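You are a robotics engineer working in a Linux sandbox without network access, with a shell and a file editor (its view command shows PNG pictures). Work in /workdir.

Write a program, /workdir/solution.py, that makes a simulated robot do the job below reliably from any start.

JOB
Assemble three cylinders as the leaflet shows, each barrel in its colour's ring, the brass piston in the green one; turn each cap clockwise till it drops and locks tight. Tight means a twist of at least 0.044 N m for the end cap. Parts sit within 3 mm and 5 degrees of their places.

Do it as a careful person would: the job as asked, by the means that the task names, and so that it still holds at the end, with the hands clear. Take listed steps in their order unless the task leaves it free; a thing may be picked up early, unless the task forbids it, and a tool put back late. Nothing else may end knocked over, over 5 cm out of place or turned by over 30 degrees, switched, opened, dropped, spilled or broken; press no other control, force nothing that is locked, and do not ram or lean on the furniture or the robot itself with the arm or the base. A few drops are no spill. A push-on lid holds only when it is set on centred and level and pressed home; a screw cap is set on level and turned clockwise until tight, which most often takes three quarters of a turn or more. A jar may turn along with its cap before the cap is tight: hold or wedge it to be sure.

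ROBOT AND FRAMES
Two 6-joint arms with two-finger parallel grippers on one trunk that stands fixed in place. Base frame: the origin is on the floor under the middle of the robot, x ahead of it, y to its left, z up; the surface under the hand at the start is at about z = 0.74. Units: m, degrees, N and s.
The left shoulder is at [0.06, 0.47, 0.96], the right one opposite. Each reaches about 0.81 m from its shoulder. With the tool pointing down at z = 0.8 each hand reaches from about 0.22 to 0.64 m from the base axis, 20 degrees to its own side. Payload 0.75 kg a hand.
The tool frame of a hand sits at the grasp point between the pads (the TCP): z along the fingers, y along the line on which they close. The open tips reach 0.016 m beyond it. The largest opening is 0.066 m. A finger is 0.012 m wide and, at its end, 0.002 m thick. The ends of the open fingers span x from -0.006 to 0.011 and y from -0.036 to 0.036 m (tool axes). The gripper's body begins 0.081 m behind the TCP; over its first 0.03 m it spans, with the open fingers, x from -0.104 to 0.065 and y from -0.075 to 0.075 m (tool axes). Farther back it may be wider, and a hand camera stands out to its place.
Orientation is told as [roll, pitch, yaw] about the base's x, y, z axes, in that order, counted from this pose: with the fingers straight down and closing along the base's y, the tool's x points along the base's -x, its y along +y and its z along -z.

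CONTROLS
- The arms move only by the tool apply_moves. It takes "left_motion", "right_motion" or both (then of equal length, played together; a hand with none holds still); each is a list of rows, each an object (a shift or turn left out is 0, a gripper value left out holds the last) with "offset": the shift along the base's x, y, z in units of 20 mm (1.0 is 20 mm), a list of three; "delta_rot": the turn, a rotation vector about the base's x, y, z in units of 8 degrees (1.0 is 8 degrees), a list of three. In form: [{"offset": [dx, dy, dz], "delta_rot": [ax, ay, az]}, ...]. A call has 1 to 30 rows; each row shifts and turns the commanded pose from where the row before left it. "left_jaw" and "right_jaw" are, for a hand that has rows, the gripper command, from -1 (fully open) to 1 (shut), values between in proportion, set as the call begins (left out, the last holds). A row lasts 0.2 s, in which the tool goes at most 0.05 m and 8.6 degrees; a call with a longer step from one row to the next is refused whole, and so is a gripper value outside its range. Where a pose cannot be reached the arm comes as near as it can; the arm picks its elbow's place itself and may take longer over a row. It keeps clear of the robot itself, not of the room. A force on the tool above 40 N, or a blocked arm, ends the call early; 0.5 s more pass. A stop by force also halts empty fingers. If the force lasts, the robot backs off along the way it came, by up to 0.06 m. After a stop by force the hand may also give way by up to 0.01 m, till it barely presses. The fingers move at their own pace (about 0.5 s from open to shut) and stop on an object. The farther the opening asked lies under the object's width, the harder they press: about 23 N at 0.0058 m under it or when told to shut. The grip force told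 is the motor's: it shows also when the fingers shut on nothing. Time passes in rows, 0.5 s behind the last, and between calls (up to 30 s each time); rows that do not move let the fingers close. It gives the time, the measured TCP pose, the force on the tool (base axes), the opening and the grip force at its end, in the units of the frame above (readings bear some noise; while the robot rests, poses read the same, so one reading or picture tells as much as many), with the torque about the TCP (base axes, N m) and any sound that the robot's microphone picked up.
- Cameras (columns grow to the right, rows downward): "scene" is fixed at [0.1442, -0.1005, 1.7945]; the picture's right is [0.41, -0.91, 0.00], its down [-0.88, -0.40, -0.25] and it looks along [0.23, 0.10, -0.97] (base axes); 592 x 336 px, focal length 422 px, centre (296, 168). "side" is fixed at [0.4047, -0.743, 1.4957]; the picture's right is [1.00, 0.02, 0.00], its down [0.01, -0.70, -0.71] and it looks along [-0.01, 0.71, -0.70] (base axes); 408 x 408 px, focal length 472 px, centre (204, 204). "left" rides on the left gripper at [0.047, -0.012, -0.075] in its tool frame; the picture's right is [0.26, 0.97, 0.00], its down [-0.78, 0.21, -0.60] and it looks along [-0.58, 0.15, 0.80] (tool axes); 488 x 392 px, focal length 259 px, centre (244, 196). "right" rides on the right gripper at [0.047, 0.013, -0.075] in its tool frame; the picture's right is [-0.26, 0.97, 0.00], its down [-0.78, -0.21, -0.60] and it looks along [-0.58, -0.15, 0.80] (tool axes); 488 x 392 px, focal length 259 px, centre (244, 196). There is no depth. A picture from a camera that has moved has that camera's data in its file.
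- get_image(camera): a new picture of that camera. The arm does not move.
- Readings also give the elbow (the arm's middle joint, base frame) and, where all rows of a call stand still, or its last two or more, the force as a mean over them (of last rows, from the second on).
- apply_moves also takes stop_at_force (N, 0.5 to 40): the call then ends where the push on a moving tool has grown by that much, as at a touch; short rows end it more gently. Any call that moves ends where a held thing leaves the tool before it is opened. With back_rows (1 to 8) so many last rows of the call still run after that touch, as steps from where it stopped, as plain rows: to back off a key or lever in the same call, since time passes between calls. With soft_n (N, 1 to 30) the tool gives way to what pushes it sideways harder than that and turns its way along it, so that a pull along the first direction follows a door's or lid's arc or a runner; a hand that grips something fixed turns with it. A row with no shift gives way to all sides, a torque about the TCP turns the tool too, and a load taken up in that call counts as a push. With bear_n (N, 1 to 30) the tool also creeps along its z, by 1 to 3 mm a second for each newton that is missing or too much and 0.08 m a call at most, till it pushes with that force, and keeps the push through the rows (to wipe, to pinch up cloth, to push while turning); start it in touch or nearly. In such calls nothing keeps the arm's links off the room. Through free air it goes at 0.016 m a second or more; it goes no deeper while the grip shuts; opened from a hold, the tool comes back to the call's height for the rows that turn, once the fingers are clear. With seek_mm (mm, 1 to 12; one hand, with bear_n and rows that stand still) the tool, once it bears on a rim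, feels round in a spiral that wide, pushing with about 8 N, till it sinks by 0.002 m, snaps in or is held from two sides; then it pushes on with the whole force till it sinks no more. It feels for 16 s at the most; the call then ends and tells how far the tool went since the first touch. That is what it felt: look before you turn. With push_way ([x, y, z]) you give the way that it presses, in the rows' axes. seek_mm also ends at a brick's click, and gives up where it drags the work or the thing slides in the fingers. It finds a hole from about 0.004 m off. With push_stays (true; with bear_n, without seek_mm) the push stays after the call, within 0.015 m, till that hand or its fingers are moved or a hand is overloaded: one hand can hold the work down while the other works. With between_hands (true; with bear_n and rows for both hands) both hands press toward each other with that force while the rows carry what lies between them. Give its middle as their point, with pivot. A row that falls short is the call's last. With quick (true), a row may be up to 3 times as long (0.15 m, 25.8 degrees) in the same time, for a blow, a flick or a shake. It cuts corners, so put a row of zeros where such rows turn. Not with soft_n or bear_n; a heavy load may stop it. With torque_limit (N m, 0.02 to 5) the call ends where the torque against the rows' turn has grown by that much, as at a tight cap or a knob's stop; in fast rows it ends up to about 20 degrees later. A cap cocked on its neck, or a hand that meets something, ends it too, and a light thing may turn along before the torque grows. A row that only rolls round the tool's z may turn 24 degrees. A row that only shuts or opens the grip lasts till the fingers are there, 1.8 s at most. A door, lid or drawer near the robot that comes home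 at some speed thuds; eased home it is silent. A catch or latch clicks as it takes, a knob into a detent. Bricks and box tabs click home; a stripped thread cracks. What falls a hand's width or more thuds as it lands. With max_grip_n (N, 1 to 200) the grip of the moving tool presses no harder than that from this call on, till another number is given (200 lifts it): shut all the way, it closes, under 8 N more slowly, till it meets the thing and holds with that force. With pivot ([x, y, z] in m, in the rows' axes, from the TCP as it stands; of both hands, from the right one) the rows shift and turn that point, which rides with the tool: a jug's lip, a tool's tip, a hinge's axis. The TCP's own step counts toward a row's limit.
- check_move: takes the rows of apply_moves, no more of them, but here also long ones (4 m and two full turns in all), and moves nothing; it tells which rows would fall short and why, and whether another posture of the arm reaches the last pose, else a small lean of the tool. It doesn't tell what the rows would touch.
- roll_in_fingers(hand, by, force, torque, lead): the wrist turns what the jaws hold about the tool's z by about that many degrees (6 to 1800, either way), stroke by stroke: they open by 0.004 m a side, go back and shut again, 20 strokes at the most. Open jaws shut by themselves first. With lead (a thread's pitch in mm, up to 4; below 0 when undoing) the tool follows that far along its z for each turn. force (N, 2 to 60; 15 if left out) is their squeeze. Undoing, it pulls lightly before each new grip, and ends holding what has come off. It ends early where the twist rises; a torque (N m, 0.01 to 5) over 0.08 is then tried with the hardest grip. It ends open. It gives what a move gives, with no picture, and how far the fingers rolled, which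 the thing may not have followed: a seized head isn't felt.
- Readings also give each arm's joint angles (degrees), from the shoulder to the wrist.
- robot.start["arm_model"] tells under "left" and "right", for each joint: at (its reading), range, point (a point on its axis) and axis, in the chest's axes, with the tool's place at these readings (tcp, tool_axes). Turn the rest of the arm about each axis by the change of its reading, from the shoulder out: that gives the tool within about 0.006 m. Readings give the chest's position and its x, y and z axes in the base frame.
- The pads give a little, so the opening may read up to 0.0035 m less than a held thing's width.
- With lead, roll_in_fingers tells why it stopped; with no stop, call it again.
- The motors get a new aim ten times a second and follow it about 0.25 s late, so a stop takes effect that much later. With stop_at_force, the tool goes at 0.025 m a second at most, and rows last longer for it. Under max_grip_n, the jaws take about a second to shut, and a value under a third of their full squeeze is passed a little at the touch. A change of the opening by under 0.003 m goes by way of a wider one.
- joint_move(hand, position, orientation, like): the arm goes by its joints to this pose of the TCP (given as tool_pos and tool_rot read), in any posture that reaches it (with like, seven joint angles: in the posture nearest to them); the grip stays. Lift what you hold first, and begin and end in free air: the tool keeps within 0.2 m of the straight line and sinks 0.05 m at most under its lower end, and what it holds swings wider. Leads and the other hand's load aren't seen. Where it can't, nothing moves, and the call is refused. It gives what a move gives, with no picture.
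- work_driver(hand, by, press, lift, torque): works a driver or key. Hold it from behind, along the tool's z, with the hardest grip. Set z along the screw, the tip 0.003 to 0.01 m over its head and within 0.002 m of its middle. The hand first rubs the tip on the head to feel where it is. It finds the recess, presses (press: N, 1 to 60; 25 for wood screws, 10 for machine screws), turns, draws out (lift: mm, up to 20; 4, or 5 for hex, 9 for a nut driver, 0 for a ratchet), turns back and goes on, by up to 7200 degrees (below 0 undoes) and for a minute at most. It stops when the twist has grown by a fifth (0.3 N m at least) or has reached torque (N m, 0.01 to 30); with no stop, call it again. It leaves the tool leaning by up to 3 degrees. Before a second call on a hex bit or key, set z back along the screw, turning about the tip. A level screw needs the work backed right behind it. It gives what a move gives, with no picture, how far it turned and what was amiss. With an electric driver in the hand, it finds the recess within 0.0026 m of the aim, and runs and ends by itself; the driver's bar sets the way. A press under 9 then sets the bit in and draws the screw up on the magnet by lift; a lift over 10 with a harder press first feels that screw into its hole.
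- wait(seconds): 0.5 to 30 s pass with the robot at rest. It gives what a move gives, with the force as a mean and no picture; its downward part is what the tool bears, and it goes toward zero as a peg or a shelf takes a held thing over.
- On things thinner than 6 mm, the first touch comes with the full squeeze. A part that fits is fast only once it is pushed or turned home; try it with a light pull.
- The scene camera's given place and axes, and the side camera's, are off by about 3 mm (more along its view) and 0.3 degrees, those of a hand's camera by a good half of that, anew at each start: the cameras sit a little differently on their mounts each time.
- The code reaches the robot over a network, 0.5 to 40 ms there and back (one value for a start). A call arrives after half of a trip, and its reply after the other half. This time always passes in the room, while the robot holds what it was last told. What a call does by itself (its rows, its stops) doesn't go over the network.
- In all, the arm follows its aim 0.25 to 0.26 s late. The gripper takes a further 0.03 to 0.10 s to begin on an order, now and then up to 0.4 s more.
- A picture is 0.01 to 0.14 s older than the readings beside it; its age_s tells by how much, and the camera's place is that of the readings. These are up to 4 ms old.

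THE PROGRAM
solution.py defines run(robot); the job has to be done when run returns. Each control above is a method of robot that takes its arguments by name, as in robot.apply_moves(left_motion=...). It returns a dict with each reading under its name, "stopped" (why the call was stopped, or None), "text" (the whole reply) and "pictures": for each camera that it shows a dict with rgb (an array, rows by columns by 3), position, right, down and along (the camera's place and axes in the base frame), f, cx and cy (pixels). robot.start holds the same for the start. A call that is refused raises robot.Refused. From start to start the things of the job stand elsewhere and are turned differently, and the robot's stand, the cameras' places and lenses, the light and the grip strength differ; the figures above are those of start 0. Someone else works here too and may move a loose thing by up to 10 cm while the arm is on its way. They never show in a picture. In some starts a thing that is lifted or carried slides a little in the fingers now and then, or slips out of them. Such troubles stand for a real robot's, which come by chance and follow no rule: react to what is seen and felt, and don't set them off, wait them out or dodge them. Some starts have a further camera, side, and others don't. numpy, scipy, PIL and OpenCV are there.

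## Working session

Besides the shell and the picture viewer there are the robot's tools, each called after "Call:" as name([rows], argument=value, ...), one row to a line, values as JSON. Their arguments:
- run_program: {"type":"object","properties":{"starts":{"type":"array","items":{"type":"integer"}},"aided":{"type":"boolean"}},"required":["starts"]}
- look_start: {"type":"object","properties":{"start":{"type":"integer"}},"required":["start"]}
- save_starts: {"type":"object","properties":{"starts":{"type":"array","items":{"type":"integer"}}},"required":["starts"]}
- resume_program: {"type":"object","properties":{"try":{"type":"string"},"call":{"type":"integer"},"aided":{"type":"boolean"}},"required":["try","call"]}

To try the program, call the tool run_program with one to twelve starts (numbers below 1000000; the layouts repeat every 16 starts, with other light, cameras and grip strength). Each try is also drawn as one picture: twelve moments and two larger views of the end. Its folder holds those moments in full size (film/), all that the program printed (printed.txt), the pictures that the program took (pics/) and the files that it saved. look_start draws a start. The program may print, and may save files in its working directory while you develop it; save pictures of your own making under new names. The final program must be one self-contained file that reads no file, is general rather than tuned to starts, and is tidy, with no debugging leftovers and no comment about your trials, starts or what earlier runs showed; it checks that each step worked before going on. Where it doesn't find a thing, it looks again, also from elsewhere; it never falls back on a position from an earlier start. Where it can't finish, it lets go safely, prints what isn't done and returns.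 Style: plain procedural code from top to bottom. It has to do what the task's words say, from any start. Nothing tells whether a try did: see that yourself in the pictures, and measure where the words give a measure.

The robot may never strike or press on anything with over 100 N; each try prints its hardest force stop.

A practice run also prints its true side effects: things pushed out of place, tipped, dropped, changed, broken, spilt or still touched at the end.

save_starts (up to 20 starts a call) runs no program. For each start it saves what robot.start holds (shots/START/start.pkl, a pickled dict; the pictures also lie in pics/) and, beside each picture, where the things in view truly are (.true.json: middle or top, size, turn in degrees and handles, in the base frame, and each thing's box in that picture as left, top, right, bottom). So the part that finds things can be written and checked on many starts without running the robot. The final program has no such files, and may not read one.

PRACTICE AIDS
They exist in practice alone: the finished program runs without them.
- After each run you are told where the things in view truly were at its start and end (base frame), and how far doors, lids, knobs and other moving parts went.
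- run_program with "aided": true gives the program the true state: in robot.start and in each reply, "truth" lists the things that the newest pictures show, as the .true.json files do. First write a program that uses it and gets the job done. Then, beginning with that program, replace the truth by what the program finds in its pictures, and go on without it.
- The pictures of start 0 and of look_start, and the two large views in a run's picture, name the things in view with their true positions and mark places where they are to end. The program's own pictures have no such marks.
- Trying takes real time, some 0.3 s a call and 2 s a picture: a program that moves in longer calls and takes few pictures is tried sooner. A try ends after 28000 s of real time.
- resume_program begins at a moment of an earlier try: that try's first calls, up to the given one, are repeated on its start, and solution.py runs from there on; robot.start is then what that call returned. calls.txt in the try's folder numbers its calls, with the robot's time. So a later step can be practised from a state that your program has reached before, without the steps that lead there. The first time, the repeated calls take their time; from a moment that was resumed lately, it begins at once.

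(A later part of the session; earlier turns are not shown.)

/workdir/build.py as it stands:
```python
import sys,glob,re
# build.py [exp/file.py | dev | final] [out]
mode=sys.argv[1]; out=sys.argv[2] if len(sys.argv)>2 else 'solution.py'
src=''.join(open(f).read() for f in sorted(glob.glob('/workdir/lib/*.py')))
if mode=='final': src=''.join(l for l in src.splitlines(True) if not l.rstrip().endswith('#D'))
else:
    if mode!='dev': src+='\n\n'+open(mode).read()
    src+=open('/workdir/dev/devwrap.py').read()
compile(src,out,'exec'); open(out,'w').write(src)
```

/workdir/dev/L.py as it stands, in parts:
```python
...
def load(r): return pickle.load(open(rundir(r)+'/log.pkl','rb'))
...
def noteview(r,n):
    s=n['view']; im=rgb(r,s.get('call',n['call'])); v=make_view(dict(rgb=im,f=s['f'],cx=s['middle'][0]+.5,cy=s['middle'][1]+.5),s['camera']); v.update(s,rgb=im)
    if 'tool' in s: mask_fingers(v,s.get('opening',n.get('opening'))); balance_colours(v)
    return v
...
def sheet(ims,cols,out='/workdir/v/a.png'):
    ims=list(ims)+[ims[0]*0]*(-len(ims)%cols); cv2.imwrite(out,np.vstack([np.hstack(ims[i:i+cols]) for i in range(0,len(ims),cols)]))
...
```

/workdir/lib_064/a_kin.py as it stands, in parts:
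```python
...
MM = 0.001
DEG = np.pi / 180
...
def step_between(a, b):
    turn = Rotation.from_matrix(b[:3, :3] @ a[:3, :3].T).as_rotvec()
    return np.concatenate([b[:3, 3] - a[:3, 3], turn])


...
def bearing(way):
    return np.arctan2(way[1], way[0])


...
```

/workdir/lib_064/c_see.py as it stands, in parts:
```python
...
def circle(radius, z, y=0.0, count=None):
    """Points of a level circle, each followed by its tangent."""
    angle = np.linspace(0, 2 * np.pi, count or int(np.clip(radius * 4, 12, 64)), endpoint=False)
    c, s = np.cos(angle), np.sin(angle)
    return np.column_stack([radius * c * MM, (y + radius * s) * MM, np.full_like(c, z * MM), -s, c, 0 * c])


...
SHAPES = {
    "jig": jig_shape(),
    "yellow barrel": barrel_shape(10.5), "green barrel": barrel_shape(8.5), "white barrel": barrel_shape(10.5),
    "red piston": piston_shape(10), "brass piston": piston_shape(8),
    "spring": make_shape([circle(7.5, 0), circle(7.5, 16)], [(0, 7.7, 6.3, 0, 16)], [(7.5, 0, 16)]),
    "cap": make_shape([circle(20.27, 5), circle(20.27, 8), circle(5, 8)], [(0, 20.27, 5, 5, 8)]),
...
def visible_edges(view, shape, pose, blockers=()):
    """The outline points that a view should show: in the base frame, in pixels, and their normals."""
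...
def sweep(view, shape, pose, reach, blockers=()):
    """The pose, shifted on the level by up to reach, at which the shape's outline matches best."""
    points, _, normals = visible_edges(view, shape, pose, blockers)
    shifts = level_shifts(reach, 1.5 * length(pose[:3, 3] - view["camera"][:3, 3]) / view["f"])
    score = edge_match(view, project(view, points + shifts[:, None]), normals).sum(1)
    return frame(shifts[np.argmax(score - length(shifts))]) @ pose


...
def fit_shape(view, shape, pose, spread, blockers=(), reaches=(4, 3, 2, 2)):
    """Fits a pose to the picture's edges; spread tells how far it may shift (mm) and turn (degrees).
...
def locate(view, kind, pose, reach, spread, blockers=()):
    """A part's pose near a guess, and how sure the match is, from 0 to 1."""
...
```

```bash
cd /workdir; sed -n 1260,1870p solution.py
```

```text
def sort_of(kind):
    return kind.split()[-1]


def open_width(kind):
    return (GRIPS[sort_of(kind)][1] + 13) * MM


def tip_pose(place, yaw, tilt, corners=TIPS):
    """The pose that has the lowest corners of the fingertips on either side of a place."""
    hand = hand_pose(np.zeros(3), yaw, tilt)
    tips = carry(hand, corners)
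    return frame(place - tips[tips[:, 2] < tips[:, 2].min() + 0.5 * MM].mean(0)) @ hand


def grip_pose(kind, pose, yaw, tilt):
    """The hand's pose for gripping a part that has this pose. One that has fallen is taken by its top end."""
    hand = hand_pose(np.zeros(3), yaw, tilt)
    if has_fallen(pose):
        place = carry(pose, (0, 0, SIZES[kind][1])) - carry(hand, (2 * MM, 0, 5 * MM))
        place[2] = lowest(kind, pose) + 1.5 * MM - carry(hand, PAD_CORNERS)[:, 2].min()
    else:
        place = carry(pose, (0, 0, GRIPS[sort_of(kind)][0] * MM - carry(hand, TIPS)[:, 2].min()))
    return frame(place) @ hand


def grip_costs(world, kind, pose):
    """How awkward it is to hold a part at this pose, for each arm, tilt and yaw."""
    boxes = obstacles(world, but=pose[:3, 3])
    return np.array([[[strain(arm, grip_pose(kind, pose, yaw, tilt), open_width(kind), boxes)
                       + 3 * (tilt - BEST_TILTS[sort_of(kind)]) ** 2
                       for yaw in YAWS] for tilt in TILTS] for arm in world["arms"]])


def cheapest(world, costs):
    arm, tilt, yaw = np.unravel_index(costs.argmin(), costs.shape)
    return world["arms"][arm], TILTS[tilt], YAWS[yaw]


def plan_grip(world, part, seat):
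    """For each arm, tilt and yaw: the cost of bringing the part to its seat, and whether one grip will do."""
    take, give = grip_costs(world, part["kind"], part["pose"]), grip_costs(world, part["kind"], seat)
    if has_fallen(part["pose"]):
        # The fingers must close across its axis, and the hand should lean over its top, so as to tip it up.
        along = np.cos(YAWS - bearing(part["pose"][:, 2]))
        over = -np.outer(TILTS, along)
        take += HOPELESS * ((abs(along) < np.cos(6 * DEG)) | (over < -15 * DEG)) + 30 * np.maximum(38 * DEG - over, 0)
        return take, np.zeros(take.shape, bool)
    relayed = give.min() + RELAY_COST * (1 + 2 * world["relays"])
    if part.get("lugs known"):
        turn = round((bearing(part["pose"][:, 0]) - bearing(seat[:, 0])) / YAWS[1])
        give = np.min([np.roll(give, turn + k * len(YAWS) // 3, 2) for k in range(3)], 0)
    else:
        give = np.broadcast_to(give.min(2, keepdims=True), give.shape)
    return take + np.minimum(give, relayed), give < relayed


def lose(world, part):
    forget(world, part)
    world["lost at"] = part["pose"][:3, 3]
    world["misses"].append((part["kind"], part["pose"][:2, 3]))
    raise RuntimeError(f"the {part['kind']} is not where it was")


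def read_lugs(world, cap):
    view = look_at(world, world["arms"], carry(cap["pose"], (0, 0, 16 * MM)), 0.03, tilts=np.array([30, 35, 40]) * DEG,
                   best_tilt=40 * DEG)
    if not view or not examine(view, cap, 15 * MM):
        lose(world, cap)
    cap.update({"pose": turned_to_lug(view, cap["pose"]), "lugs known": True})


def approach(world, part, seat):
    """Brings a hand over the part; gives the arm, the grip's yaw and tilt, and whether that grip reaches the seat."""
    chosen = None
    for _ in range(3):
        costs, direct = plan_grip(world, part, seat)
        if chosen is not None and costs[chosen] < costs.min() + 1.5:
            break
        if costs.min() >= HOPELESS:
            lose(world, part)
        chosen = np.unravel_index(costs.argmin(), costs.shape)
        arm, tilt, yaw = cheapest(world, costs)
        travel(world, arm, raised(grip_pose(part["kind"], part["pose"], yaw, tilt), 0.04 * np.cos(tilt)), FULL_OPENING)
        view = look(world, arm)
        there = examine(view, part, 15 * MM) and (tilt > 33 * DEG or looks_right(view, part["kind"], part["pose"]))
        if not there:
            forget(world, part)
        note_parts(world, view)
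        if not there:
            lose(world, part)
    return arm, yaw, tilt, direct[chosen]


def pick_up(world, arm, part, yaw, tilt):
    """Grips the part that the hand hovers over, and lifts it."""
    kind = part["kind"]
    tips, width, force = GRIPS[sort_of(kind)]
    above = SIZES[kind][1] + (6 - tips) * MM
    glide(arm, raised(grip_pose(kind, part["pose"], yaw, tilt), above), **jaw_order(arm, open_width(kind)))
    if not has_fallen(part["pose"]) and not examine(hand_view(arm), part, 4 * MM):
        lose(world, part)
    goal = grip_pose(kind, part["pose"], yaw, tilt)
    settle(arm, raised(goal, above), across=1.5 * MM, upward=3 * MM)
    glide(arm, goal, pace=3 * MM)
    settle(arm, goal, upward=(0.7 if kind == "cap" else 1.3) * MM, tries=10)
    set_jaws(arm, 0, force, rows=8)
    if abs(arm["opening"] / MM - width) > 2.5:
        raise RuntimeError(f"the fingers have missed the {kind}")
    forget(world, part)
    pose = invert(true_pose(arm)) @ part["pose"]
    squared = nudged(pose, np.r_[0, -pose[1, 3], 0, np.cross(pose[:3, 2], pose[:3, 2] * (1, 0, 1))])
    arm["held"] = dict(part, pose=squared, gripped=squared, fallen=has_fallen(part["pose"]))
    glide(arm, raised(goal, 0.03))
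    check_hold(hand_view(arm))


def is_holding(arm):
    return arm["held"] is not None and abs(arm["opening"] / MM - GRIPS[sort_of(arm["held"]["kind"])][1]) < 3


def check_hold(view):
    """Refits the pose of the part in the fingers, but for its spin. It may have slid, and a spring may have swung."""
    arm, kind, gripped = view["arm"], view["held"]["kind"], view["held"]["gripped"]
    if not is_holding(arm):
        raise RuntimeError(f"the {kind} has slipped")
    spread, swings, margin, least = IN_HAND[sort_of(kind)]
    guesses = [frame(PINCH, rot_y(swing * DEG)) @ frame(-PINCH) @ gripped @ frame((0, 0, -slide))
               for slide in SLIDES for swing in swings]
    fits = [locate(dict(view, camera=arm["mount"]), kind, guess, (5 * MM, 0), spread) for guess in guesses]
    pose, score = max(fits, key=lambda fit: fit[1] + margin * (fit is fits[0]))
    if score > least:
        view["held"]["pose"] = nudged(gripped, np.r_[(pose - gripped)[:3, 3], np.cross(gripped[:3, 2], pose[:3, 2])])


def holding_pose(arm, target, height=0.0):
    """The pose of the hand that has the held part at this height over the target."""
    return raised(target @ invert(arm["held"]["pose"]), height)


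def easiest(world, arm, targets, turns=YAWS):
    """Of these poses for the held part, each spun by any of the turns, the least awkward one."""
    boxes = obstacles(world, but=targets[0][:3, 3])
    return min((target @ frame(axes=rot_z(turn)) for target in targets for turn in turns), key=lambda target: (
        strain(arm, holding_pose(arm, target), arm["opening"], boxes) + detour(arm, holding_pose(arm, target))))


def let_go(arm):
    """Stops bearing down, opens the fingers a little, and rises clear. Fingers that meet a wall are eased off it.

    The grip is slackened first, since a hard grip that snaps open jolts the work.
    """
    drive(arm, [arm["q"]], rest=0)
    if is_holding(arm):
        set_jaws(arm, 0, LIGHT_GRIP)
    wide = min(arm["opening"] + 8 * MM, FULL_OPENING)
    set_jaws(arm, wide, rows=6)
    if arm["opening"] < wide - 3 * MM:
        set_jaws(arm, arm["opening"] - 1.3 * MM, rows=8)
    arm["held"] = None
    glide(arm, raised(true_pose(arm), 0.035), pace=5 * MM)


def free_spot(world, arms):
    """A place on the bare mat that these arms reach with ease."""
    room = cv2.distanceTransform(np.uint8(world["mat"] > 0), cv2.DIST_L2, 3)[::6, ::6].ravel() * CELL
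    places, boxes = FIELD[::6, ::6].reshape(-1, 3), obstacles(world)
    room = np.minimum(room + 0.03, [gap(place[None], boxes[boxes[:, 6] > TABLE]) for place in places])
    stretch = np.max([abs(length(places[:, :2] - SHOULDER[arm["hand"]][:2]) - 0.45) for arm in arms], 0)
    return places[np.argmin(stretch + 3 * np.maximum(0.07 - room, 0) + 0.3 * length(places - world["jig"][:3, 3]))]


def tipped_up(world, arm, place):
    """A pose for the fallen part in the hand, from which it drops on its foot, or else lies well for the next grip."""
    kind, held = arm["held"]["kind"], arm["held"]["pose"]
    leans = np.array([lean(hand_pose(place, 0, tilt) @ held) for tilt in TILTS if tilt < 50 * DEG])
    tilt = TILTS[np.argmin(leans if leans.min() < 36 * DEG else abs(leans - FALLEN[kind]))]
    yaws = bearing(place - SHOULDER[arm["hand"]]) + YAWS[abs(np.sin(YAWS)) > 0.8]
    poses = [hand_pose(place, yaw, tilt) @ held for yaw in yaws]
    return easiest(world, arm, [raised(pose, TABLE - lowest(kind, pose)) for pose in poses], [0])


def set_down(world, arm, arms):
    """Stands the held part on the mat, where these arms reach it."""
    place = free_spot(world, arms)
    target = tipped_up(world, arm, place) if arm["held"]["fallen"] else easiest(world, arm, [frame(place)])
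    travel(world, arm, holding_pose(arm, target, 0.02))
    check_hold(look(world, arm))
    glide(arm, holding_pose(arm, target, 8 * MM), pace=4 * MM)
    lower(arm, arm["held"]["pose"][:3, 3], np.r_[foot(arm)[:2], target[2, 3]], 6 * MM)
    spin = bearing(true_pose(arm) @ arm["held"]["pose"][:, 0])
    world["loose"].append(dict(arm["held"], pose=frame((*foot(arm)[:2], TABLE), rot_z(spin)), score=1.0, range=0.3))
    let_go(arm)


# ---------------------------------------------------------------- fitting parts

# How a part is led in: its cant in degrees, how deep it must go in millimetres, and how often it may be rubbed.
ENTRIES = {"barrel": (0, 4.5, 12), "piston": (12, 7, 12), "spring": (4, 4.3, 12), "cap": (0, 2.8, 6)}
SINK = 1.3 * MM


def foot(arm):
    """Where the middle of the held part's underside is."""
    return carry(true_pose(arm), arm["held"]["pose"][:3, 3])


def lower(arm, point, place, depth, sway=np.zeros(3), patience=0):
    """Lowers a point of the tool, such as the held part's foot, to a place and on by a depth, with a light push.

    While it stands on something, it is rubbed to and fro and urged aside by sway, for patience steps.
    """
    first, sunk, rubs, aside, unloaded = true_pose(arm), 0.5 * MM, 0, np.zeros(3), [1.0]
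    for _ in range(30 + patience):
        start, before = carry(true_pose(arm), point), aside
        spare = np.median(unloaded) + (5 if start[2] > place[2] + 2.5 * MM else 1.8) - arm["push"]
        if sunk >= 0.5 * MM:
            unloaded.append(arm["push"])
        elif spare < 0:
            rubs += 1
            aside = rubs * sway + (0.6 + 0.1 * rubs) * MM * rot_z(2.6 * rubs)[:, 0]
        if start[2] <= place[2] - depth or rubs > patience or length((place - start)[:2]) > 6 * MM:
            break
        miss = 0.35 * (place + before - start) + aside - before
        miss = np.r_[miss[:2], -np.clip(sunk, 0, SINK), 0, 0, step_between(true_pose(arm), first)[5]]
        turns = joint_step(arm, miss, point, np.array([0, 1, 0, 1, 1, 1]))
        turns[1] = -SINK * np.clip((spare + 1) / 2.5, 0.01, 1) / jacobian(arm["q"])[2, 1]
        trim(arm, turns)
        sunk = start[2] - carry(true_pose(arm), point)[2]


def fitted_part(world, ring, sort):
    return next((part for part in world["fitted"] if part["ring"] == ring and sort_of(part["kind"]) == sort), None)


def axis_seen(world, view, ring):
    """The pose of a ring, or of the barrel in it, as a close view shows it; and how sure the match is."""
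    blockers = blockers_in(world, view)
    jig, score = locate(view, "jig", world["jig"] if view["jig"] is None else view["jig"], 3 * MM,
                        (2, 2, 1, 0.3, 0.3, 0.3), blockers)
    barrel = fitted_part(world, ring, "barrel")
    if barrel is None or not barrel["done"]:
        return ring_pose(jig, ring), score
    others = [blocker for blocker in blockers if blocker[1] is not barrel["pose"]]
    pose, share = locate(view, barrel["kind"], ring_pose(jig, ring), 1.5 * MM, (1, 1, 0.3, 0.1, 0.1, 0.01), others)
    return (pose, max(score, share)) if share > 0.3 else (ring_pose(jig, ring), score)


def sight_mouth(world, arm, ring, mouth, height):
    """Holds the part over the mouth and looks at both; gives the mouth's pose as it is seen."""
    glide(arm, holding_pose(arm, mouth, height), pace=4 * MM)
    view = look(world, arm)
    check_hold(view)
    axis, score = axis_seen(world, view, ring)
    place = carry(axis, (0, 0, MOUTHS[sort_of(arm["held"]["kind"])] * MM))
    return frame(place, mouth[:3, :3]) if score > 0.5 else mouth


def insert(world, arm, ring, seat):
    """Brings the held part into its ring or barrel, and lets it go there.

    A canted part lands with its low edge inside the mouth, and that edge leads it in.
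    A cap that stays on the rim is left there, since it drops when it is turned.
    """
    sort = sort_of(arm["held"]["kind"])
    cant, depth, patience = ENTRIES[sort]
    turn = np.r_[0, 0, 0, cant * DEG * outward(arm, seat[:3, 3])[:, 1]]
    mouth = easiest(world, arm, [nudged(seat, turn), nudged(seat, -turn)], YAWS[::12 if sort == "cap" else 1])
    travel(world, arm, holding_pose(arm, mouth, 0.022))
    mouth = sight_mouth(world, arm, ring, mouth, 0.02)
    for attempt in range(4):
        mouth = sight_mouth(world, arm, ring, mouth, 9 * MM)
        sway = 2.5 * MM * mouth[:3, 2] * (1, 1, 0)
        target = frame(0.2 * MM * attempt * rot_z(2.4 * attempt)[:, 0] - 2 * sway) @ mouth
        settle(arm, holding_pose(arm, target, 8 * MM), upward=3 * MM, point=arm["held"]["pose"][:3, 3])
        lower(arm, arm["held"]["pose"][:3, 3], target[:3, 3], depth * MM, sway, patience)
        miss = (foot(arm) - target[:3, 3]) / MM
        if miss[2] < -0.6 * depth or (sort == "cap" and np.all(abs(miss) < (1.5, 1.5, 3))):
            if sort == "spring":
                centring = np.r_[(mouth[:3, 3] - foot(arm))[:2], max(-depth - miss[2], 0) * MM]
                settle(arm, frame(centring) @ true_pose(arm), tries=4)
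            return let_go(arm)
    glide(arm, holding_pose(arm, mouth, 0.02), pace=4 * MM)
    raise RuntimeError(f"the {sort} does not go in")


def mouth_pose(world, kind, ring):
    barrel = fitted_part(world, ring, "barrel")
    return raised(barrel["pose"] if barrel else ring_pose(world["jig"], ring), MOUTHS[sort_of(kind)] * MM)


def choose_part(world, kind, ring):
    """The loose part of this kind that is surest and easiest to bring to the ring."""
    if not loose_parts(world, kind):
        search(world, kind)
    return min(loose_parts(world, kind), key=lambda part: (
        plan_grip(world, part, mouth_pose(world, kind, ring))[0].min() + 60 * max(0.65 - part["score"], 0)))


def fit_part(world, part, ring):
    """Moves a part: into its place if one grip will do, or else to where the next grip can."""
    kind, seat = part["kind"], mouth_pose(world, part["kind"], ring)
    if kind == "cap" and not part.get("lugs known"):
        read_lugs(world, part)
    arm, yaw, tilt, direct = approach(world, part, seat)
    pick_up(world, arm, part, yaw, tilt)
    forget(world, fitted_part(world, ring, sort_of(kind)))
    if direct:
        try:
            insert(world, arm, ring, seat)
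        finally:
            if not is_holding(arm):
                pose = raised(ring_pose(world["jig"], ring), SEATS[sort_of(kind)] * MM)
                world["fitted"].append(dict(kind=kind, ring=ring, pose=pose, done=False, nudges=0, slides=0))
    else:
        nearest = min(world["arms"], key=lambda other: length(seat[:3, 3] - SHOULDER[other["hand"]]))
        set_down(world, arm, [arm, nearest])
        world["relays"] += 1


# ---------------------------------------------------------------- checking the fit, and locking the caps

# A part is home when its rim is less than this far above its place; a cap is tight at this twist, in N m.
FLUSH, TIGHT = 1.9 * MM, 0.06
# The fingertips' height over the jig's plate for a nudge, in millimetres.
NUDGE_HEIGHTS = {"barrel": 18, "piston": 30, "spring": 28, "cap": 26.5}
PRESS = 20.0
# The openings at which both fingertips stand on a cap, and on a spring.
PRESS_OPENING, SLIDE_OPENING = 25 * MM, 11.5 * MM
# A spring has play in a wide bore; farther than this from its middle, it is slid there.
CENTRED = 1.5 * MM
STROKE = np.arange(0, 91, 10) * DEG


def plan_stroke(world, top):
    """The arm, tilt and first yaw that suit best for turning a cap clockwise."""
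    boxes = obstacles(world, but=top)
    costs = np.array([[[strain(arm, tip_pose(top, yaw, tilt), PRESS_OPENING, boxes) + 3 * abs(tilt)
                        for yaw in YAWS] for tilt in TILTS] for arm in world["arms"]])
    costs = np.max([np.roll(costs, k, 2) for k in range(len(STROKE))], 0)
    return cheapest(world, costs)


def stroke(arm, poses, push):
    """Turns the hand through these poses; gives the twist about the vertical on the way to each."""
    twists = []
    for pose in poses[1:]:
        drive(arm, np.linspace(arm["aim"], joints_for(arm, pose), 4)[1:], rest=0, push=push)
        twists.append(arm["reply"][arm["hand"] + "_torque"][2])
    return np.array(twists)


def turn_cap(world, cap):
    """Turns a cap clockwise under the fingertips, whose push also holds its barrel; gives the last stroke's twist."""
    top = carry(cap["pose"], (0, 0, SIZES["cap"][1]))
    arm, tilt, yaw = plan_stroke(world, top)
    above = [raised(tip_pose(top, yaw - turn, tilt), 0.02) for turn in STROKE]
    travel(world, arm, above[0], PRESS_OPENING)
    idle = stroke(arm, above, 0)
    for _ in range(2):
        drive(arm, [joints_for(arm, pose) for pose in above[::-1]])
        view = look(world, arm)
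        pose = locate(view, "cap", cap["pose"], 3 * MM, (2, 2, 2, 0.5, 0.5, 0.01))[0]
        poses = [tip_pose(carry(pose, (0, 0, SIZES["cap"][1])), yaw - turn, tilt) for turn in STROKE]
        glide(arm, raised(poses[0], 5 * MM), pace=5 * MM)
        settle(arm, raised(poses[0], 5 * MM))
        glide(arm, poses[0], pace=2 * MM)
        drive(arm, [arm["aim"]] * 5, push=np.linspace(2, PRESS, 5))
        twist = stroke(arm, poses, PRESS) - idle
        drive(arm, [arm["aim"]] * 4, rest=0, push=np.linspace(PRESS, 0, 4))
        glide(arm, raised(poses[-1], 0.02), pace=4 * MM)
    return min(np.median(twist), np.median(twist[-4:]))


def outer_fit(view, part, axis):
    """How a barrel or a cap sits, and the level way in which it would have to slide."""
    kind, seat = part["kind"], raised(axis, SEATS[sort_of(part["kind"])] * MM)
    pose, score = max((locate(view, kind, raised(seat, height * MM), reach * MM, (2, 2, 2, 5, 5, 0.01))
                       for height, reach in ((0, 5), (4, 5), (4, 18))), key=lambda fit: fit[1])
    shift, turn = step_between(seat, pose).reshape(2, 3)
    flush = shift[2] + 0.7 * SIZES[kind][0] * length(turn) < FLUSH and length(shift) < 4 * MM
    if score < (0.57 if flush else 0.45) or not looks_right(view, kind, pose):
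        return "missing", None
    if flush:
        return "home", None
    return "caught" if length(turn) > 2 * DEG else "perched", np.cross(turn, (0, 0, 0.02)) - shift * (1, 1, 0)


def spring_offset(view, axis, play):
    """The level shift from a bore's middle at which the dark ring of its spring shows."""
    shifts = level_shifts(play, 0.2 * MM)
    shifts = shifts[length(shifts) <= play]
    coils = carry(axis, np.vstack([circle(6.9, z, count=48)[:, :3] for z in (16, 19, 22)]))
    redness = np.log(sample(view["image"], project(view, coils + shifts[:, None])) + 8) @ (2, 0, -1)
    return shifts[redness.mean(1).argmin()]


def inner_fit(world, view, part, axis):
    """The same for a piston or a spring: it must show inside the bore, and must not cover the bore's rim.

    A spring shows as a ring that is darker and bluer than the bore was with the piston alone.
    """
    def around(image, radius):
        return sample(image, project(view, carry(axis, circle(radius, 23, count=60)[:, :3])))

    bore = SHAPES[part["ring"] + " barrel"]["tubes"][1, 2] / MM
    rim = around(view["image"], bore + 1)
    bare = np.median(rim, 0)
    covered = (length(rim - bare) > 0.3 * length(bare)) & (around(view["clear"], bore + 1) > 0.99)
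    colours = np.array([around(view["image"], radius) for radius in np.arange(4.5, bore, 0.5)])
    part["shade"] = np.percentile((6 * colours[..., :2].max(2) - 5 * colours[..., 2]).min(0), 15) / (bare.max() + 1)
    if part["kind"] == "spring":
        there = part["shade"] < 0.58 * fitted_part(world, part["ring"], "piston")["shade"]
    else:
        there = around(colour_map(view, part["kind"].split()[0]), 2.6).mean() > 0.3
    if covered.mean() > 0.06:
        return "caught", -axis[:3, :3] @ circle(3, 0, count=60)[covered, :3].mean(0)
    if there and part["kind"] == "spring":
        offset = spring_offset(view, axis, (bore - 7.4) * MM)
        if length(offset) > CENTRED and part["slides"] < 4:
            return "off centre", -offset
    return "home" if there else "missing", None


def inspect(world, part):
    """Looks how a fitted part sits; also notes how its barrel is turned."""
    sort = sort_of(part["kind"])
    place = carry(ring_pose(world["jig"], part["ring"]), (0, 0, 23 * MM))
    view = look_at(world, world["arms"], place, 0.03, best_tilt=0 if sort == "cap" else -27 * DEG)
    if view is None:
        raise RuntimeError(f"the {part['ring']} ring is out of sight")
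    axis = axis_seen(world, view, part["ring"])[0]
    state, way = outer_fit(view, part, axis) if sort in ("barrel", "cap") else inner_fit(world, view, part, axis)
    if sort != "cap":
        fitted_part(world, part["ring"], "barrel")["pose"][:3, :3] = rot_z(bearing(turned_to_gap(view, axis)[:, 0]))
    return state, way


def nudge(world, part, way):
    """Slides a part that has not dropped the given way, by closing the fingers gently round its barrel's axis."""
    place = ring_pose(world["jig"], part["ring"])[:3, 3]
    shift = min(0.7 * MM, 5 * MM - length(way)) * rot_z(bearing(way))[:, 0]
    shift[2] = (NUDGE_HEIGHTS[sort_of(part["kind"])] - GRIPS["cap"][0]) * MM
    costs = grip_costs(world, "cap", frame(place + shift * (0, 0, 1))) + 20 * np.cos(YAWS - bearing(way)) ** 2
    arm, tilt, yaw = cheapest(world, costs)
    travel(world, arm, raised(grip_pose("cap", frame(place + shift), yaw, tilt), 0.02), 58 * MM)
    place = axis_seen(world, look(world, arm), part["ring"])[0][:3, 3]
    goal = grip_pose("cap", frame(place + shift), yaw, tilt)
    glide(arm, goal, pace=3 * MM)
    if settle(arm, goal, across=0.6 * MM, upward=0.8 * MM) or settle(arm, goal, across=1.2 * MM, upward=1.2 * MM):
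        set_jaws(arm, 0, LIGHT_GRIP, rows=8)
    let_go(arm)


def slide_spring(world, part, way):
    """Slides a spring this way, to the middle of its bore, under the corners of both pads.

    They stand a little behind the spring's middle, so that it does not tip.
    """
    height, ahead = (0, 0, SEATS["spring"] * MM + SIZES["spring"][1]), way / length(way)
    aside = -way - 1.2 * MM * ahead
    top = carry(ring_pose(world["jig"], part["ring"]), height) + aside
    boxes = obstacles(world, but=top)
    costs = np.array([[[strain(arm, tip_pose(top, yaw, tilt, PAD_CORNERS), FULL_OPENING, boxes)
                        + 3 * abs(tilt - BEST_TILTS["spring"]) + 20 * (abs(tilt) < 15 * DEG)
                        for yaw in YAWS] for tilt in TILTS] for arm in world["arms"]])
    arm, tilt, yaw = cheapest(world, costs + 20 * np.sin(YAWS - bearing(way)) ** 2)
    travel(world, arm, raised(tip_pose(top, yaw, tilt, PAD_CORNERS), 0.015), FULL_OPENING)
    top = carry(axis_seen(world, look(world, arm), part["ring"])[0], height) + aside
    goal = tip_pose(top, yaw, tilt, PAD_CORNERS)
    tips = carry(invert(goal), top)
    glide(arm, raised(goal, 6 * MM), pace=3 * MM, **jaw_order(arm, SLIDE_OPENING))
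    settle(arm, raised(goal, 6 * MM), across=0.6 * MM, point=tips)
    lower(arm, tips, top, 2.5 * MM)
    for _ in range(8):
        miss = (top + way + 0.7 * MM * ahead - carry(true_pose(arm), tips)) * (1, 1, 0)
        if miss @ ahead < 0.4 * MM:
            break
        turns = joint_step(arm, np.r_[0.5 * miss, 0, 0, 0], tips, np.array([0, 1, 0, 1, 1, 1]))
        turns[1] = max(turns[1], 0.001 * DEG)  # The shoulder keeps bearing down.
        trim(arm, turns)
    glide(arm, raised(true_pose(arm), 0.02), pace=4 * MM)


def finish_part(world, part):
    """Looks at a fitted part, and helps it on if it has not dropped; a cap that has is turned until it is tight."""
    state, way = inspect(world, part)
    is_cap, twist = part["kind"] == "cap", part.pop("twist", 0.0)
    if state == "missing":
        lose(world, part)
    elif state == "off centre":
        part["slides"] += 1
        slide_spring(world, part, way)
    elif is_cap and state != "home" and part["nudges"] >= (3 if state == "caught" else 1):
        # Its lugs rest on the barrel's ledges, so it is set on anew, a little farther clockwise.
        pose = mouth_pose(world, "cap", part["ring"]) @ frame((0, 0, -MM), rot_z(37 * DEG))
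        fit_part(world, {"kind": "cap", "pose": pose, "lugs known": True}, part["ring"])
    elif state != "home":
        part["nudges"] += 1
        nudge(world, part, way)
    elif is_cap and twist < TIGHT:
        part["twist"] = turn_cap(world, part)
    else:
        part["done"] = True


# ---------------------------------------------------------------- the job

STEPS = ([(ring + " barrel", ring) for ring in RINGS]
         + [("brass piston" if ring == "green" else "red piston", ring) for ring in RINGS]
         + [(kind, ring) for kind in ("spring", "cap") for ring in RINGS])
ATTEMPTS, MISHAPS = 30, 10


def is_done(world, kind, ring):
    part = fitted_part(world, ring, sort_of(kind))
    return part is not None and part["done"]


def steps_left(world):
    return [step for step in STEPS if not is_done(world, *step)]


def free_hands(world):
    """Sets down what a hand still holds, and lifts both hands clear of the work."""
    for arm in world["arms"]:
        if is_holding(arm):
            set_down(world, arm, [arm])
        elif not arm["parked"]:
            if arm["held"] is not None:
                world["lost at"] = foot(arm)
            let_go(arm)


def do_step(world, kind, ring):
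    world["relays"], mishaps, trouble = 0, 0, None
    for _ in range(ATTEMPTS):
        try:
            if trouble:
                free_hands(world)
            trouble, part = None, fitted_part(world, ring, sort_of(kind))
            if part is None:
                fit_part(world, choose_part(world, kind, ring), ring)
            else:
                finish_part(world, part)
        except (RuntimeError, world["robot"].Refused) as error:
            trouble, mishaps = error, mishaps + 1
            if mishaps == MISHAPS:
                raise
        if is_done(world, kind, ring):
            return
    raise RuntimeError(f"the {kind} for the {ring} ring does not go home")


def withdraw(world):
    """Leaves both hands empty and clear of the work."""
    for _ in range(3):
        try:
            free_hands(world)
            for arm in world["arms"]:
                park(world, arm)
            return
        except (RuntimeError, world["robot"].Refused) as trouble:
            print("Hindered in withdrawing:", trouble)


def run(robot):
    world = {"robot": robot, "arms": [new_arm(robot, hand) for hand in SIDES], "jig": None, "leaflet": None,
             "mat": np.zeros(FIELD.shape[:2]), "stand": [], "loose": [], "fitted": [], "misses": [],
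             "vain searches": 0}
    try:
        survey(world)
        world["lost at"] = world["jig"][:3, 3]
        for kind, ring in STEPS:
            do_step(world, kind, ring)
    except (RuntimeError, robot.Refused) as trouble:
        print("Stopped:", trouble)
    withdraw(world)
    for kind, ring in steps_left(world):
        print(f"Not done: the {kind} for the {ring} ring")
```

```bash
cd /workdir; cat dev/t97.py; ls runs/064_start436 | head; ls runs/064_start436/pics | head -40; grep -n "#D" lib/f_survey.py lib/c_see.py lib/i_run.py lib/a_kin.py | cut -c1-220; cat dev/s
```

```text
from L import *
r=sys.argv[1]; D=load(r); ims=[]
jig=[n for n in D['notes'] if n['tag']=='mat'][0]['jig']; print(jig[:3,3], bearing(jig[:,0])/DEG)
N=[n for n in D['notes'] if n['tag']=='survey']+[n for n in D['notes'] if n['tag']=='axis'][2:4]
for n in N:
    v=noteview(r,n); cam=D['log'][v['call']-1][1]['camera']
    if cam!=sys.argv[2]: continue
    im=v['rgb'][:,:,::-1].copy()
    P=visible_edges(v,SHAPES['jig'],jig)[1]
    for p in P: cv2.circle(im,(int(p[0]),int(p[1])),1,(255,0,255),-1)
    f=find_jig(v); t=''
    if f is not None:
        g=sweep(v,SHAPES['jig'],f,8*MM); s,sh,_=fit_shape(v,SHAPES['jig'],g,(20,20,20,5,5,5),(),(6,4,3,2,2))
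        Q=visible_edges(v,SHAPES['jig'],s)[1]
        for p in Q: cv2.circle(im,(int(p[0]),int(p[1])),1,(0,255,255),-1)
        t='%.2f n%d'%(sh,len(Q)); print(v['call'],step_between(jig,f)/U,step_between(jig,s)/U,sh,len(Q))
    cv2.putText(im,'%d %s'%(v['call'],t),(3,15),0,.55,(0,255,255),1); ims.append(im)
sheet(ims,3)
calls.txt
dbg.txt
film
film.png
log.pkl
pics
printed.txt
solution.py
000_left.json
000_left.png
000_right.json
000_right.png
000_scene.json
000_scene.png
000_side.json
000_side.png
006_scene.json
006_scene.png
008_left.json
008_left.png
009_left.json
009_left.png
012_left.json
012_left.png
014_left.json
014_left.png
018_right.json
018_right.png
019_right.json
019_right.png
022_right.json
022_right.png
024_right.json
024_right.png
028_right.json
028_right.png
032_right.json
032_right.png
035_right.json
035_right.png
037_right.json
037_right.png
042_left.json
042_left.png
046_left.json
046_left.png
049_left.json
049_left.png
lib/f_survey.py:56:    dbg("    jig", arm["hand"], share, step_between(world["jig"], seen) / np.repeat([MM, DEG], 3))  #D
lib/f_survey.py:86:    view["call"] = len(_LOG)  #D
lib/f_survey.py:152:        note("survey", view=slim(view))  #D
lib/f_survey.py:156:    note("mat", mat=world["mat"], jig=world["jig"], leaflet=world["leaflet"])  #D
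lib/f_survey.py:157:    show_parts(world)  #D
lib/f_survey.py:169:    note("search", view=slim(view), at=np.array(place))  #D
lib/f_survey.py:196:    dbg("  examine", part["kind"], score, step_between(part["pose"], pose)[:3] / MM, "lean", lean(pose) / DEG, tru(pose, part["kind"]))  #D
lib/f_survey.py:197:    note("examine", view=slim(view), fits=[(part["kind"], pose)])  #D
lib/c_see.py:162:    view.update(call=len(_LOG), opening=arm["opening"])  #D
lib/i_run.py:39:                dbg("STEP", kind, ring)  #D
lib/i_run.py:44:            dbg("TROUBLE", error)  #D
#!/bin/bash
cd /workdir/dev; python3 sm.py $1 | sed -E 's/\| [0-9]+ [BPS][ygw] [lr] (u )?\+ (u )?//g; s/the [a-z ]* is not where it was/gone/g; s/the fingers have missed the [a-z ]*/missed/g; s/<DROP[^>]*> //g; s/<o[01]\.[0-9]> ?//g; s/_start/_/'
```

```bash
cd /workdir; cat dev/L.py | cut -c1-200; grep -n "#D" lib/g_handle.py | cut -c1-220; grep -n "def slim" -A8 -r dev/*.py build.py | cut -c1-220 | head -20
```

```text
import glob,pickle,sys,os
exec(''.join(open(f).read() for f in sorted(glob.glob('/workdir/lib/*.py'))))
np.set_printoptions(precision=2,suppress=True,linewidth=220)
U=np.repeat([MM,DEG],3)
def dbg(*a): print(*[f"{x:.2f}" if isinstance(x,(float,np.floating)) else x for x in a])
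def note(*a,**k): pass
def slim(v): return None
def rundir(r): return r if os.path.isdir(r) else glob.glob(f'/workdir/runs/{r}')[0]
def load(r): return pickle.load(open(rundir(r)+'/log.pkl','rb'))
_PF={}
def picfile(r,call):
    if r not in _PF:
        F=sorted((f for f in glob.glob(rundir(r)+'/pics/*.png') if '/000_' not in f),key=lambda f:int(os.path.basename(f).split('_')[0]))
        _PF[r]=dict(zip([i+1 for i,l in enumerate(load(r)['log']) if l[0]=='get_image'][::-1],F[::-1]))
    return _PF[r][call]
def rgb(r,call): return cv2.imread(picfile(r,call))[:,:,::-1].copy()
def mask_fingers(view,opening):
    for side, corners in itertools.product((-1, 1), (FINGER_CORNERS, KNUCKLE_CORNERS)):
        pixels = project(view, carry(view['tool'], on_finger(corners, side, opening) * MM))
        hull = cv2.convexHull(np.round(pixels).astype(np.int32))
        cv2.fillConvexPoly(view["clear"], hull, 0); cv2.polylines(view["clear"], [hull], True, 0, 7)
def noteview(r,n):
    s=n['view']; im=rgb(r,s.get('call',n['call'])); v=make_view(dict(rgb=im,f=s['f'],cx=s['middle'][0]+.5,cy=s['middle'][1]+.5),s['camera']); v.update(s,rgb=im)
    if 'tool' in s: mask_fingers(v,s.get('opening',n.get('opening'))); balance_colours(v)
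    return v
def trace(D,h):
    out=[];P=None
    for i,(n,k,r) in enumerate(D['log']):
        if isinstance(r,str): continue
        if n=='joint_move' and k['hand']==h: P=frame(k['position'],Rotation.from_euler('xyz',k['orientation'],degrees=True).as_matrix()@rot_y(np.pi)); path=[inverse(h,P)]
        elif n=='apply_moves' and h+'_motion' in k and P is not None:
            path=[]
            for w in k[h+'_motion']:
                P=nudged(P,np.r_[np.round(np.array(w.get('offset',[0,0,0]))*.02,4),np.round(np.array(w.get('delta_rot',[0,0,0]))*8,2)*DEG]); path.append(inverse(h,P))
        else: continue
        a={'hand':h}; take_readings(a,r); out.append(dict(i=i+1,path=np.array(path),c=path[-1],q=a['q'],r=r,k=k,tau=jacobian(a['q']).T@np.r_[r[h+'_force'],r[h+'_torque']]))
    return out
def crop(v,centre,half,size=300,pts=(),text='',gamma=1):
    u=project(v,np.asarray(centre)); s=size/2/half
    M=np.array([[s,0,size/2-s*u[0]],[0,s,size/2-s*u[1]]])
    im=cv2.warpAffine((255*(v.get('rgb',v['image'])[:,:,::-1]/255.)**gamma).astype(np.uint8),M,(size,size),flags=cv2.INTER_CUBIC)
    for P,col in zip(pts,[(255,0,255),(255,255,0),(0,255,255),(0,0,255)]):
        for p in P@M[:,:2].T+M[:,2]: cv2.circle(im,(int(p[0]*16),int(p[1]*16)),12,col,-1,cv2.LINE_AA,4)
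    cv2.putText(im,text,(3,13),0,.42,(0,255,255),1); return im
def sheet(ims,cols,out='/workdir/v/a.png'):
    ims=list(ims)+[ims[0]*0]*(-len(ims)%cols); cv2.imwrite(out,np.vstack([np.hstack(ims[i:i+cols]) for i in range(0,len(ims),cols)]))
def truth_parts(D,call):
    """kind -> list of true things, as last seen up to this call"""
    out=[]
    for t in D['log'][call-1][2].get('truth',[]):
        k={'wide-bore barrel':'yellow barrel','narrow-bore barrel':'green barrel','large piston':'red piston','small piston':'brass piston','coil spring':'spring','end cap':'cap'}.get(t['name'])
        if k: out.append((k,np.array(t['centre'])-(0,0,SIZES[k][1]/2),t))
    return out
def all_truth(D,name):
    return [t for l in D['log'] if not isinstance(l[2],str) for t in l[2].get('truth',[]) if t['name']==name]
def tru(*a): return ''
95:    dbg("  lug error", phase_error(cap["pose"], "cap", 60))  #D
96:    note("lugs", view=slim(view), fits=[("cap", cap["pose"])])  #D
110:        dbg(" plan", part["kind"], part["pose"][:3, 3] / MM, arm["hand"], "tilt", tilt / DEG, "yaw", yaw / DEG, "cost", costs.min(), direct[chosen])  #D
134:    dbg("  at grip", step_between(goal, true_pose(arm)) / np.repeat([MM, DEG], 3))  #D
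136:    dbg("  closed", arm["opening"] / MM)  #D
161:    dbg("  slides", np.array([fit[1] for fit in fits]))  #D
164:    dbg("  held", score, step_between(gripped, view["held"]["pose"]) / np.repeat([MM, DEG], 3), "lean", lean(view["tool"] @ pose) / DEG, tru(view["tool"] @ pose, kind))  #D
165:    note("held", view=slim(view), fits=[(kind, view["tool"] @ pose)])  #D
191:        dbg("NOTE wall")  #D
220:    dbg(" set down", target[:3, 3] / MM, lean(target) / DEG)  #D
248:    trail = []  #D
265:        trail.append(np.r_[(carry(true_pose(arm), point) - place) @ outward(arm, place) / MM, rubs])  #D
266:    if arm["held"]: note("lower", trail=np.array(trail), kind=arm["held"]["kind"], place=place)  #D
267:    if arm["held"]: dbg("  lower", len(trail), (foot(arm) - place + (0, 0, depth)) / MM, rubs, tru(frame(foot(arm)), arm["held"]["kind"]))  #D
294:    dbg("  axis", score, (place - mouth[:3, 3]) / MM)  #D
295:    note("axis", view=slim(view), fits=[(ring + " barrel", axis)])  #D
dev/L.py:7:def slim(v): return None
dev/L.py-8-def rundir(r): return r if os.path.isdir(r) else glob.glob(f'/workdir/runs/{r}')[0]
dev/L.py-9-def load(r): return pickle.load(open(rundir(r)+'/log.pkl','rb'))
dev/L.py-10-_PF={}
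dev/L.py-11-def picfile(r,call):
dev/L.py-12-    if r not in _PF:
dev/L.py-13-        F=sorted((f for f in glob.glob(rundir(r)+'/pics/*.png') if '/000_' not in f),key=lambda f:int(os.path.basename(f).split('_')[0]))
dev/L.py-14-        _PF[r]=dict(zip([i+1 for i,l in enumerate(load(r)['log']) if l[0]=='get_image'][::-1],F[::-1]))
dev/L.py-15-    return _PF[r][call]
--
dev/devwrap.py:20:def slim(view):
dev/devwrap.py-21-    return {k: view[k] for k in ("camera", "tool", "q", "f", "middle", "call", "opening") if k in view}
dev/devwrap.py-22-
dev/devwrap.py-23-
dev/devwrap.py-24-_NAMES = {"yellow barrel": "wide-bore barrel", "white barrel": "wide-bore barrel", "green barrel": "narrow-bore barrel", "red piston": "large piston",
dev/devwrap.py-25-          "brass piston": "small piston", "spring": "coil spring", "cap": "end cap"}
dev/devwrap.py-26-
dev/devwrap.py-27-
dev/devwrap.py-28-def _near(pose, kind):
```

```bash
cd /workdir/dev; cat > t101.py <<'EOF'
from L import *
r=sys.argv[1]; D=load(r); ims=[]
jig=[n for n in D['notes'] if n['tag']=='mat'][0]['jig']; print(jig[:3,3], bearing(jig[:,0])/DEG)
N=[n for n in D['notes'] if n['tag']=='held'][1:4]
for n in N:
    v=noteview(r,n)
    bl=[(SHAPES[k],p) for k,p in n['fits']]
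    im=v['rgb'][:,:,::-1].copy()
    P=visible_edges(v,SHAPES['jig'],jig,bl)[1]
    for p in P: cv2.circle(im,(int(p[0]),int(p[1])),1,(255,0,255),-1)
    for reach in (4,8,12):
        g=sweep(v,SHAPES['jig'],jig,reach*MM,bl); s,sh,_=fit_shape(v,SHAPES['jig'],g,(4,4,4,1.5,1.5,1.5),bl,(3,3,2,2))
        print(v['call'],reach,step_between(jig,s)/U,sh,len(P))
        s,sh,_=fit_shape(v,SHAPES['jig'],g,(20,20,20,5,5,5),bl,(6,4,3,2,2))
        print(v['call'],reach,step_between(jig,s)/U,sh,len(P))
    Q=visible_edges(v,SHAPES['jig'],s,bl)[1]
    for p in Q: cv2.circle(im,(int(p[0]),int(p[1])),1,(0,255,255),-1)
    ims.append(im); print(v['q']/DEG)
sheet(ims,3)
EOF
python3 t101.py 064_start436
```

```text
[0.47 0.02 0.75] -0.026006889819871322
57 4 [-0.14 -5.29 -0.28 -0.34 -0.29 -0.43] 0.9873417721518988 78
57 4 [-0.15 -5.29 -0.08 -0.5  -0.45 -0.44] 0.9873417721518988 78
57 8 [-0.14 -5.29 -0.27 -0.34 -0.27 -0.43] 0.9873417721518988 78
57 8 [-0.15 -5.29 -0.08 -0.49 -0.44 -0.43] 0.9873417721518988 78
57 12 [-0.14 -5.29 -0.27 -0.34 -0.27 -0.43] 0.9873417721518988 78
57 12 [-0.15 -5.29 -0.08 -0.49 -0.44 -0.43] 0.9873417721518988 78
[  59.61   58.52   51.72  -23.47   29.41 -150.38]
59 4 [-0.19 -5.3  -0.21 -0.33 -0.05 -0.39] 1.0 90
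59 4 [-0.2  -5.29 -0.11 -0.41 -0.11 -0.4 ] 1.0 90
59 8 [-0.19 -5.3  -0.2  -0.34 -0.04 -0.39] 1.0 90
59 8 [-0.21 -5.29 -0.13 -0.4  -0.11 -0.4 ] 1.0 90
59 12 [-0.19 -5.3  -0.2  -0.34 -0.04 -0.39] 1.0 90
59 12 [-0.21 -5.29 -0.13 -0.4  -0.11 -0.4 ] 1.0 90
[  59.59   60.32   50.38  -23.28   28.9  -150.26]
94 4 [ 0.18 -4.89 -0.08 -0.2  -0.27 -0.51] 0.9767441860465116 100
94 4 [ 0.15 -4.88 -0.03 -0.26 -0.38 -0.53] 0.9767441860465116 100
94 8 [ 0.19 -4.89 -0.07 -0.2  -0.28 -0.51] 0.9767441860465116 100
94 8 [ 0.15 -4.88 -0.03 -0.26 -0.38 -0.53] 0.9767441860465116 100
94 12 [ 0.19 -4.89 -0.07 -0.2  -0.28 -0.51] 0.9767441860465116 100
94 12 [ 0.15 -4.88 -0.03 -0.26 -0.38 -0.53] 0.9767441860465116 100
[  59.41   59.23   54.5   -27.49   24.   -145.79]
```

View /workdir/v/a.png

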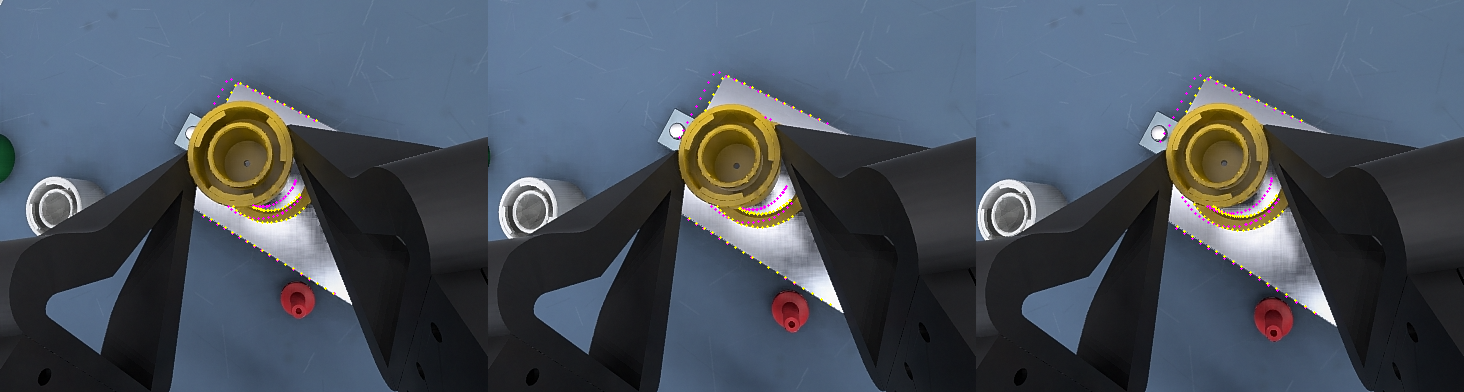

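```bash
cd /workdir; dev/e <<'EOF'
sub('g','''    jig, score = locate(view, "jig", world["jig"] if view["jig"] is None else view["jig"], 3 * MM,
                        (2, 2, 1, 0.3, 0.3, 0.3), blockers)
''','''    guess, reach = (world["jig"], 8 * MM) if view["jig"] is None else (view["jig"], 3 * MM)
    jig, score = locate(view, "jig", guess, reach, (2, 2, 1, 0.3, 0.3, 0.3), blockers)
''')
EOF
grep -h "  axis " runs/06[124]_start*/dbg.txt | awk '{s=$3; b=int(s*10); c[b]++} END{for(i=0;i<=10;i++) print i/10, c[i]+0}'
python3 build.py dev
```

```text
0 0
0.1 37
0.2 13
0.3 0
0.4 0
0.5 4
0.6 17
0.7 172
0.8 493
0.9 189
1 7
```

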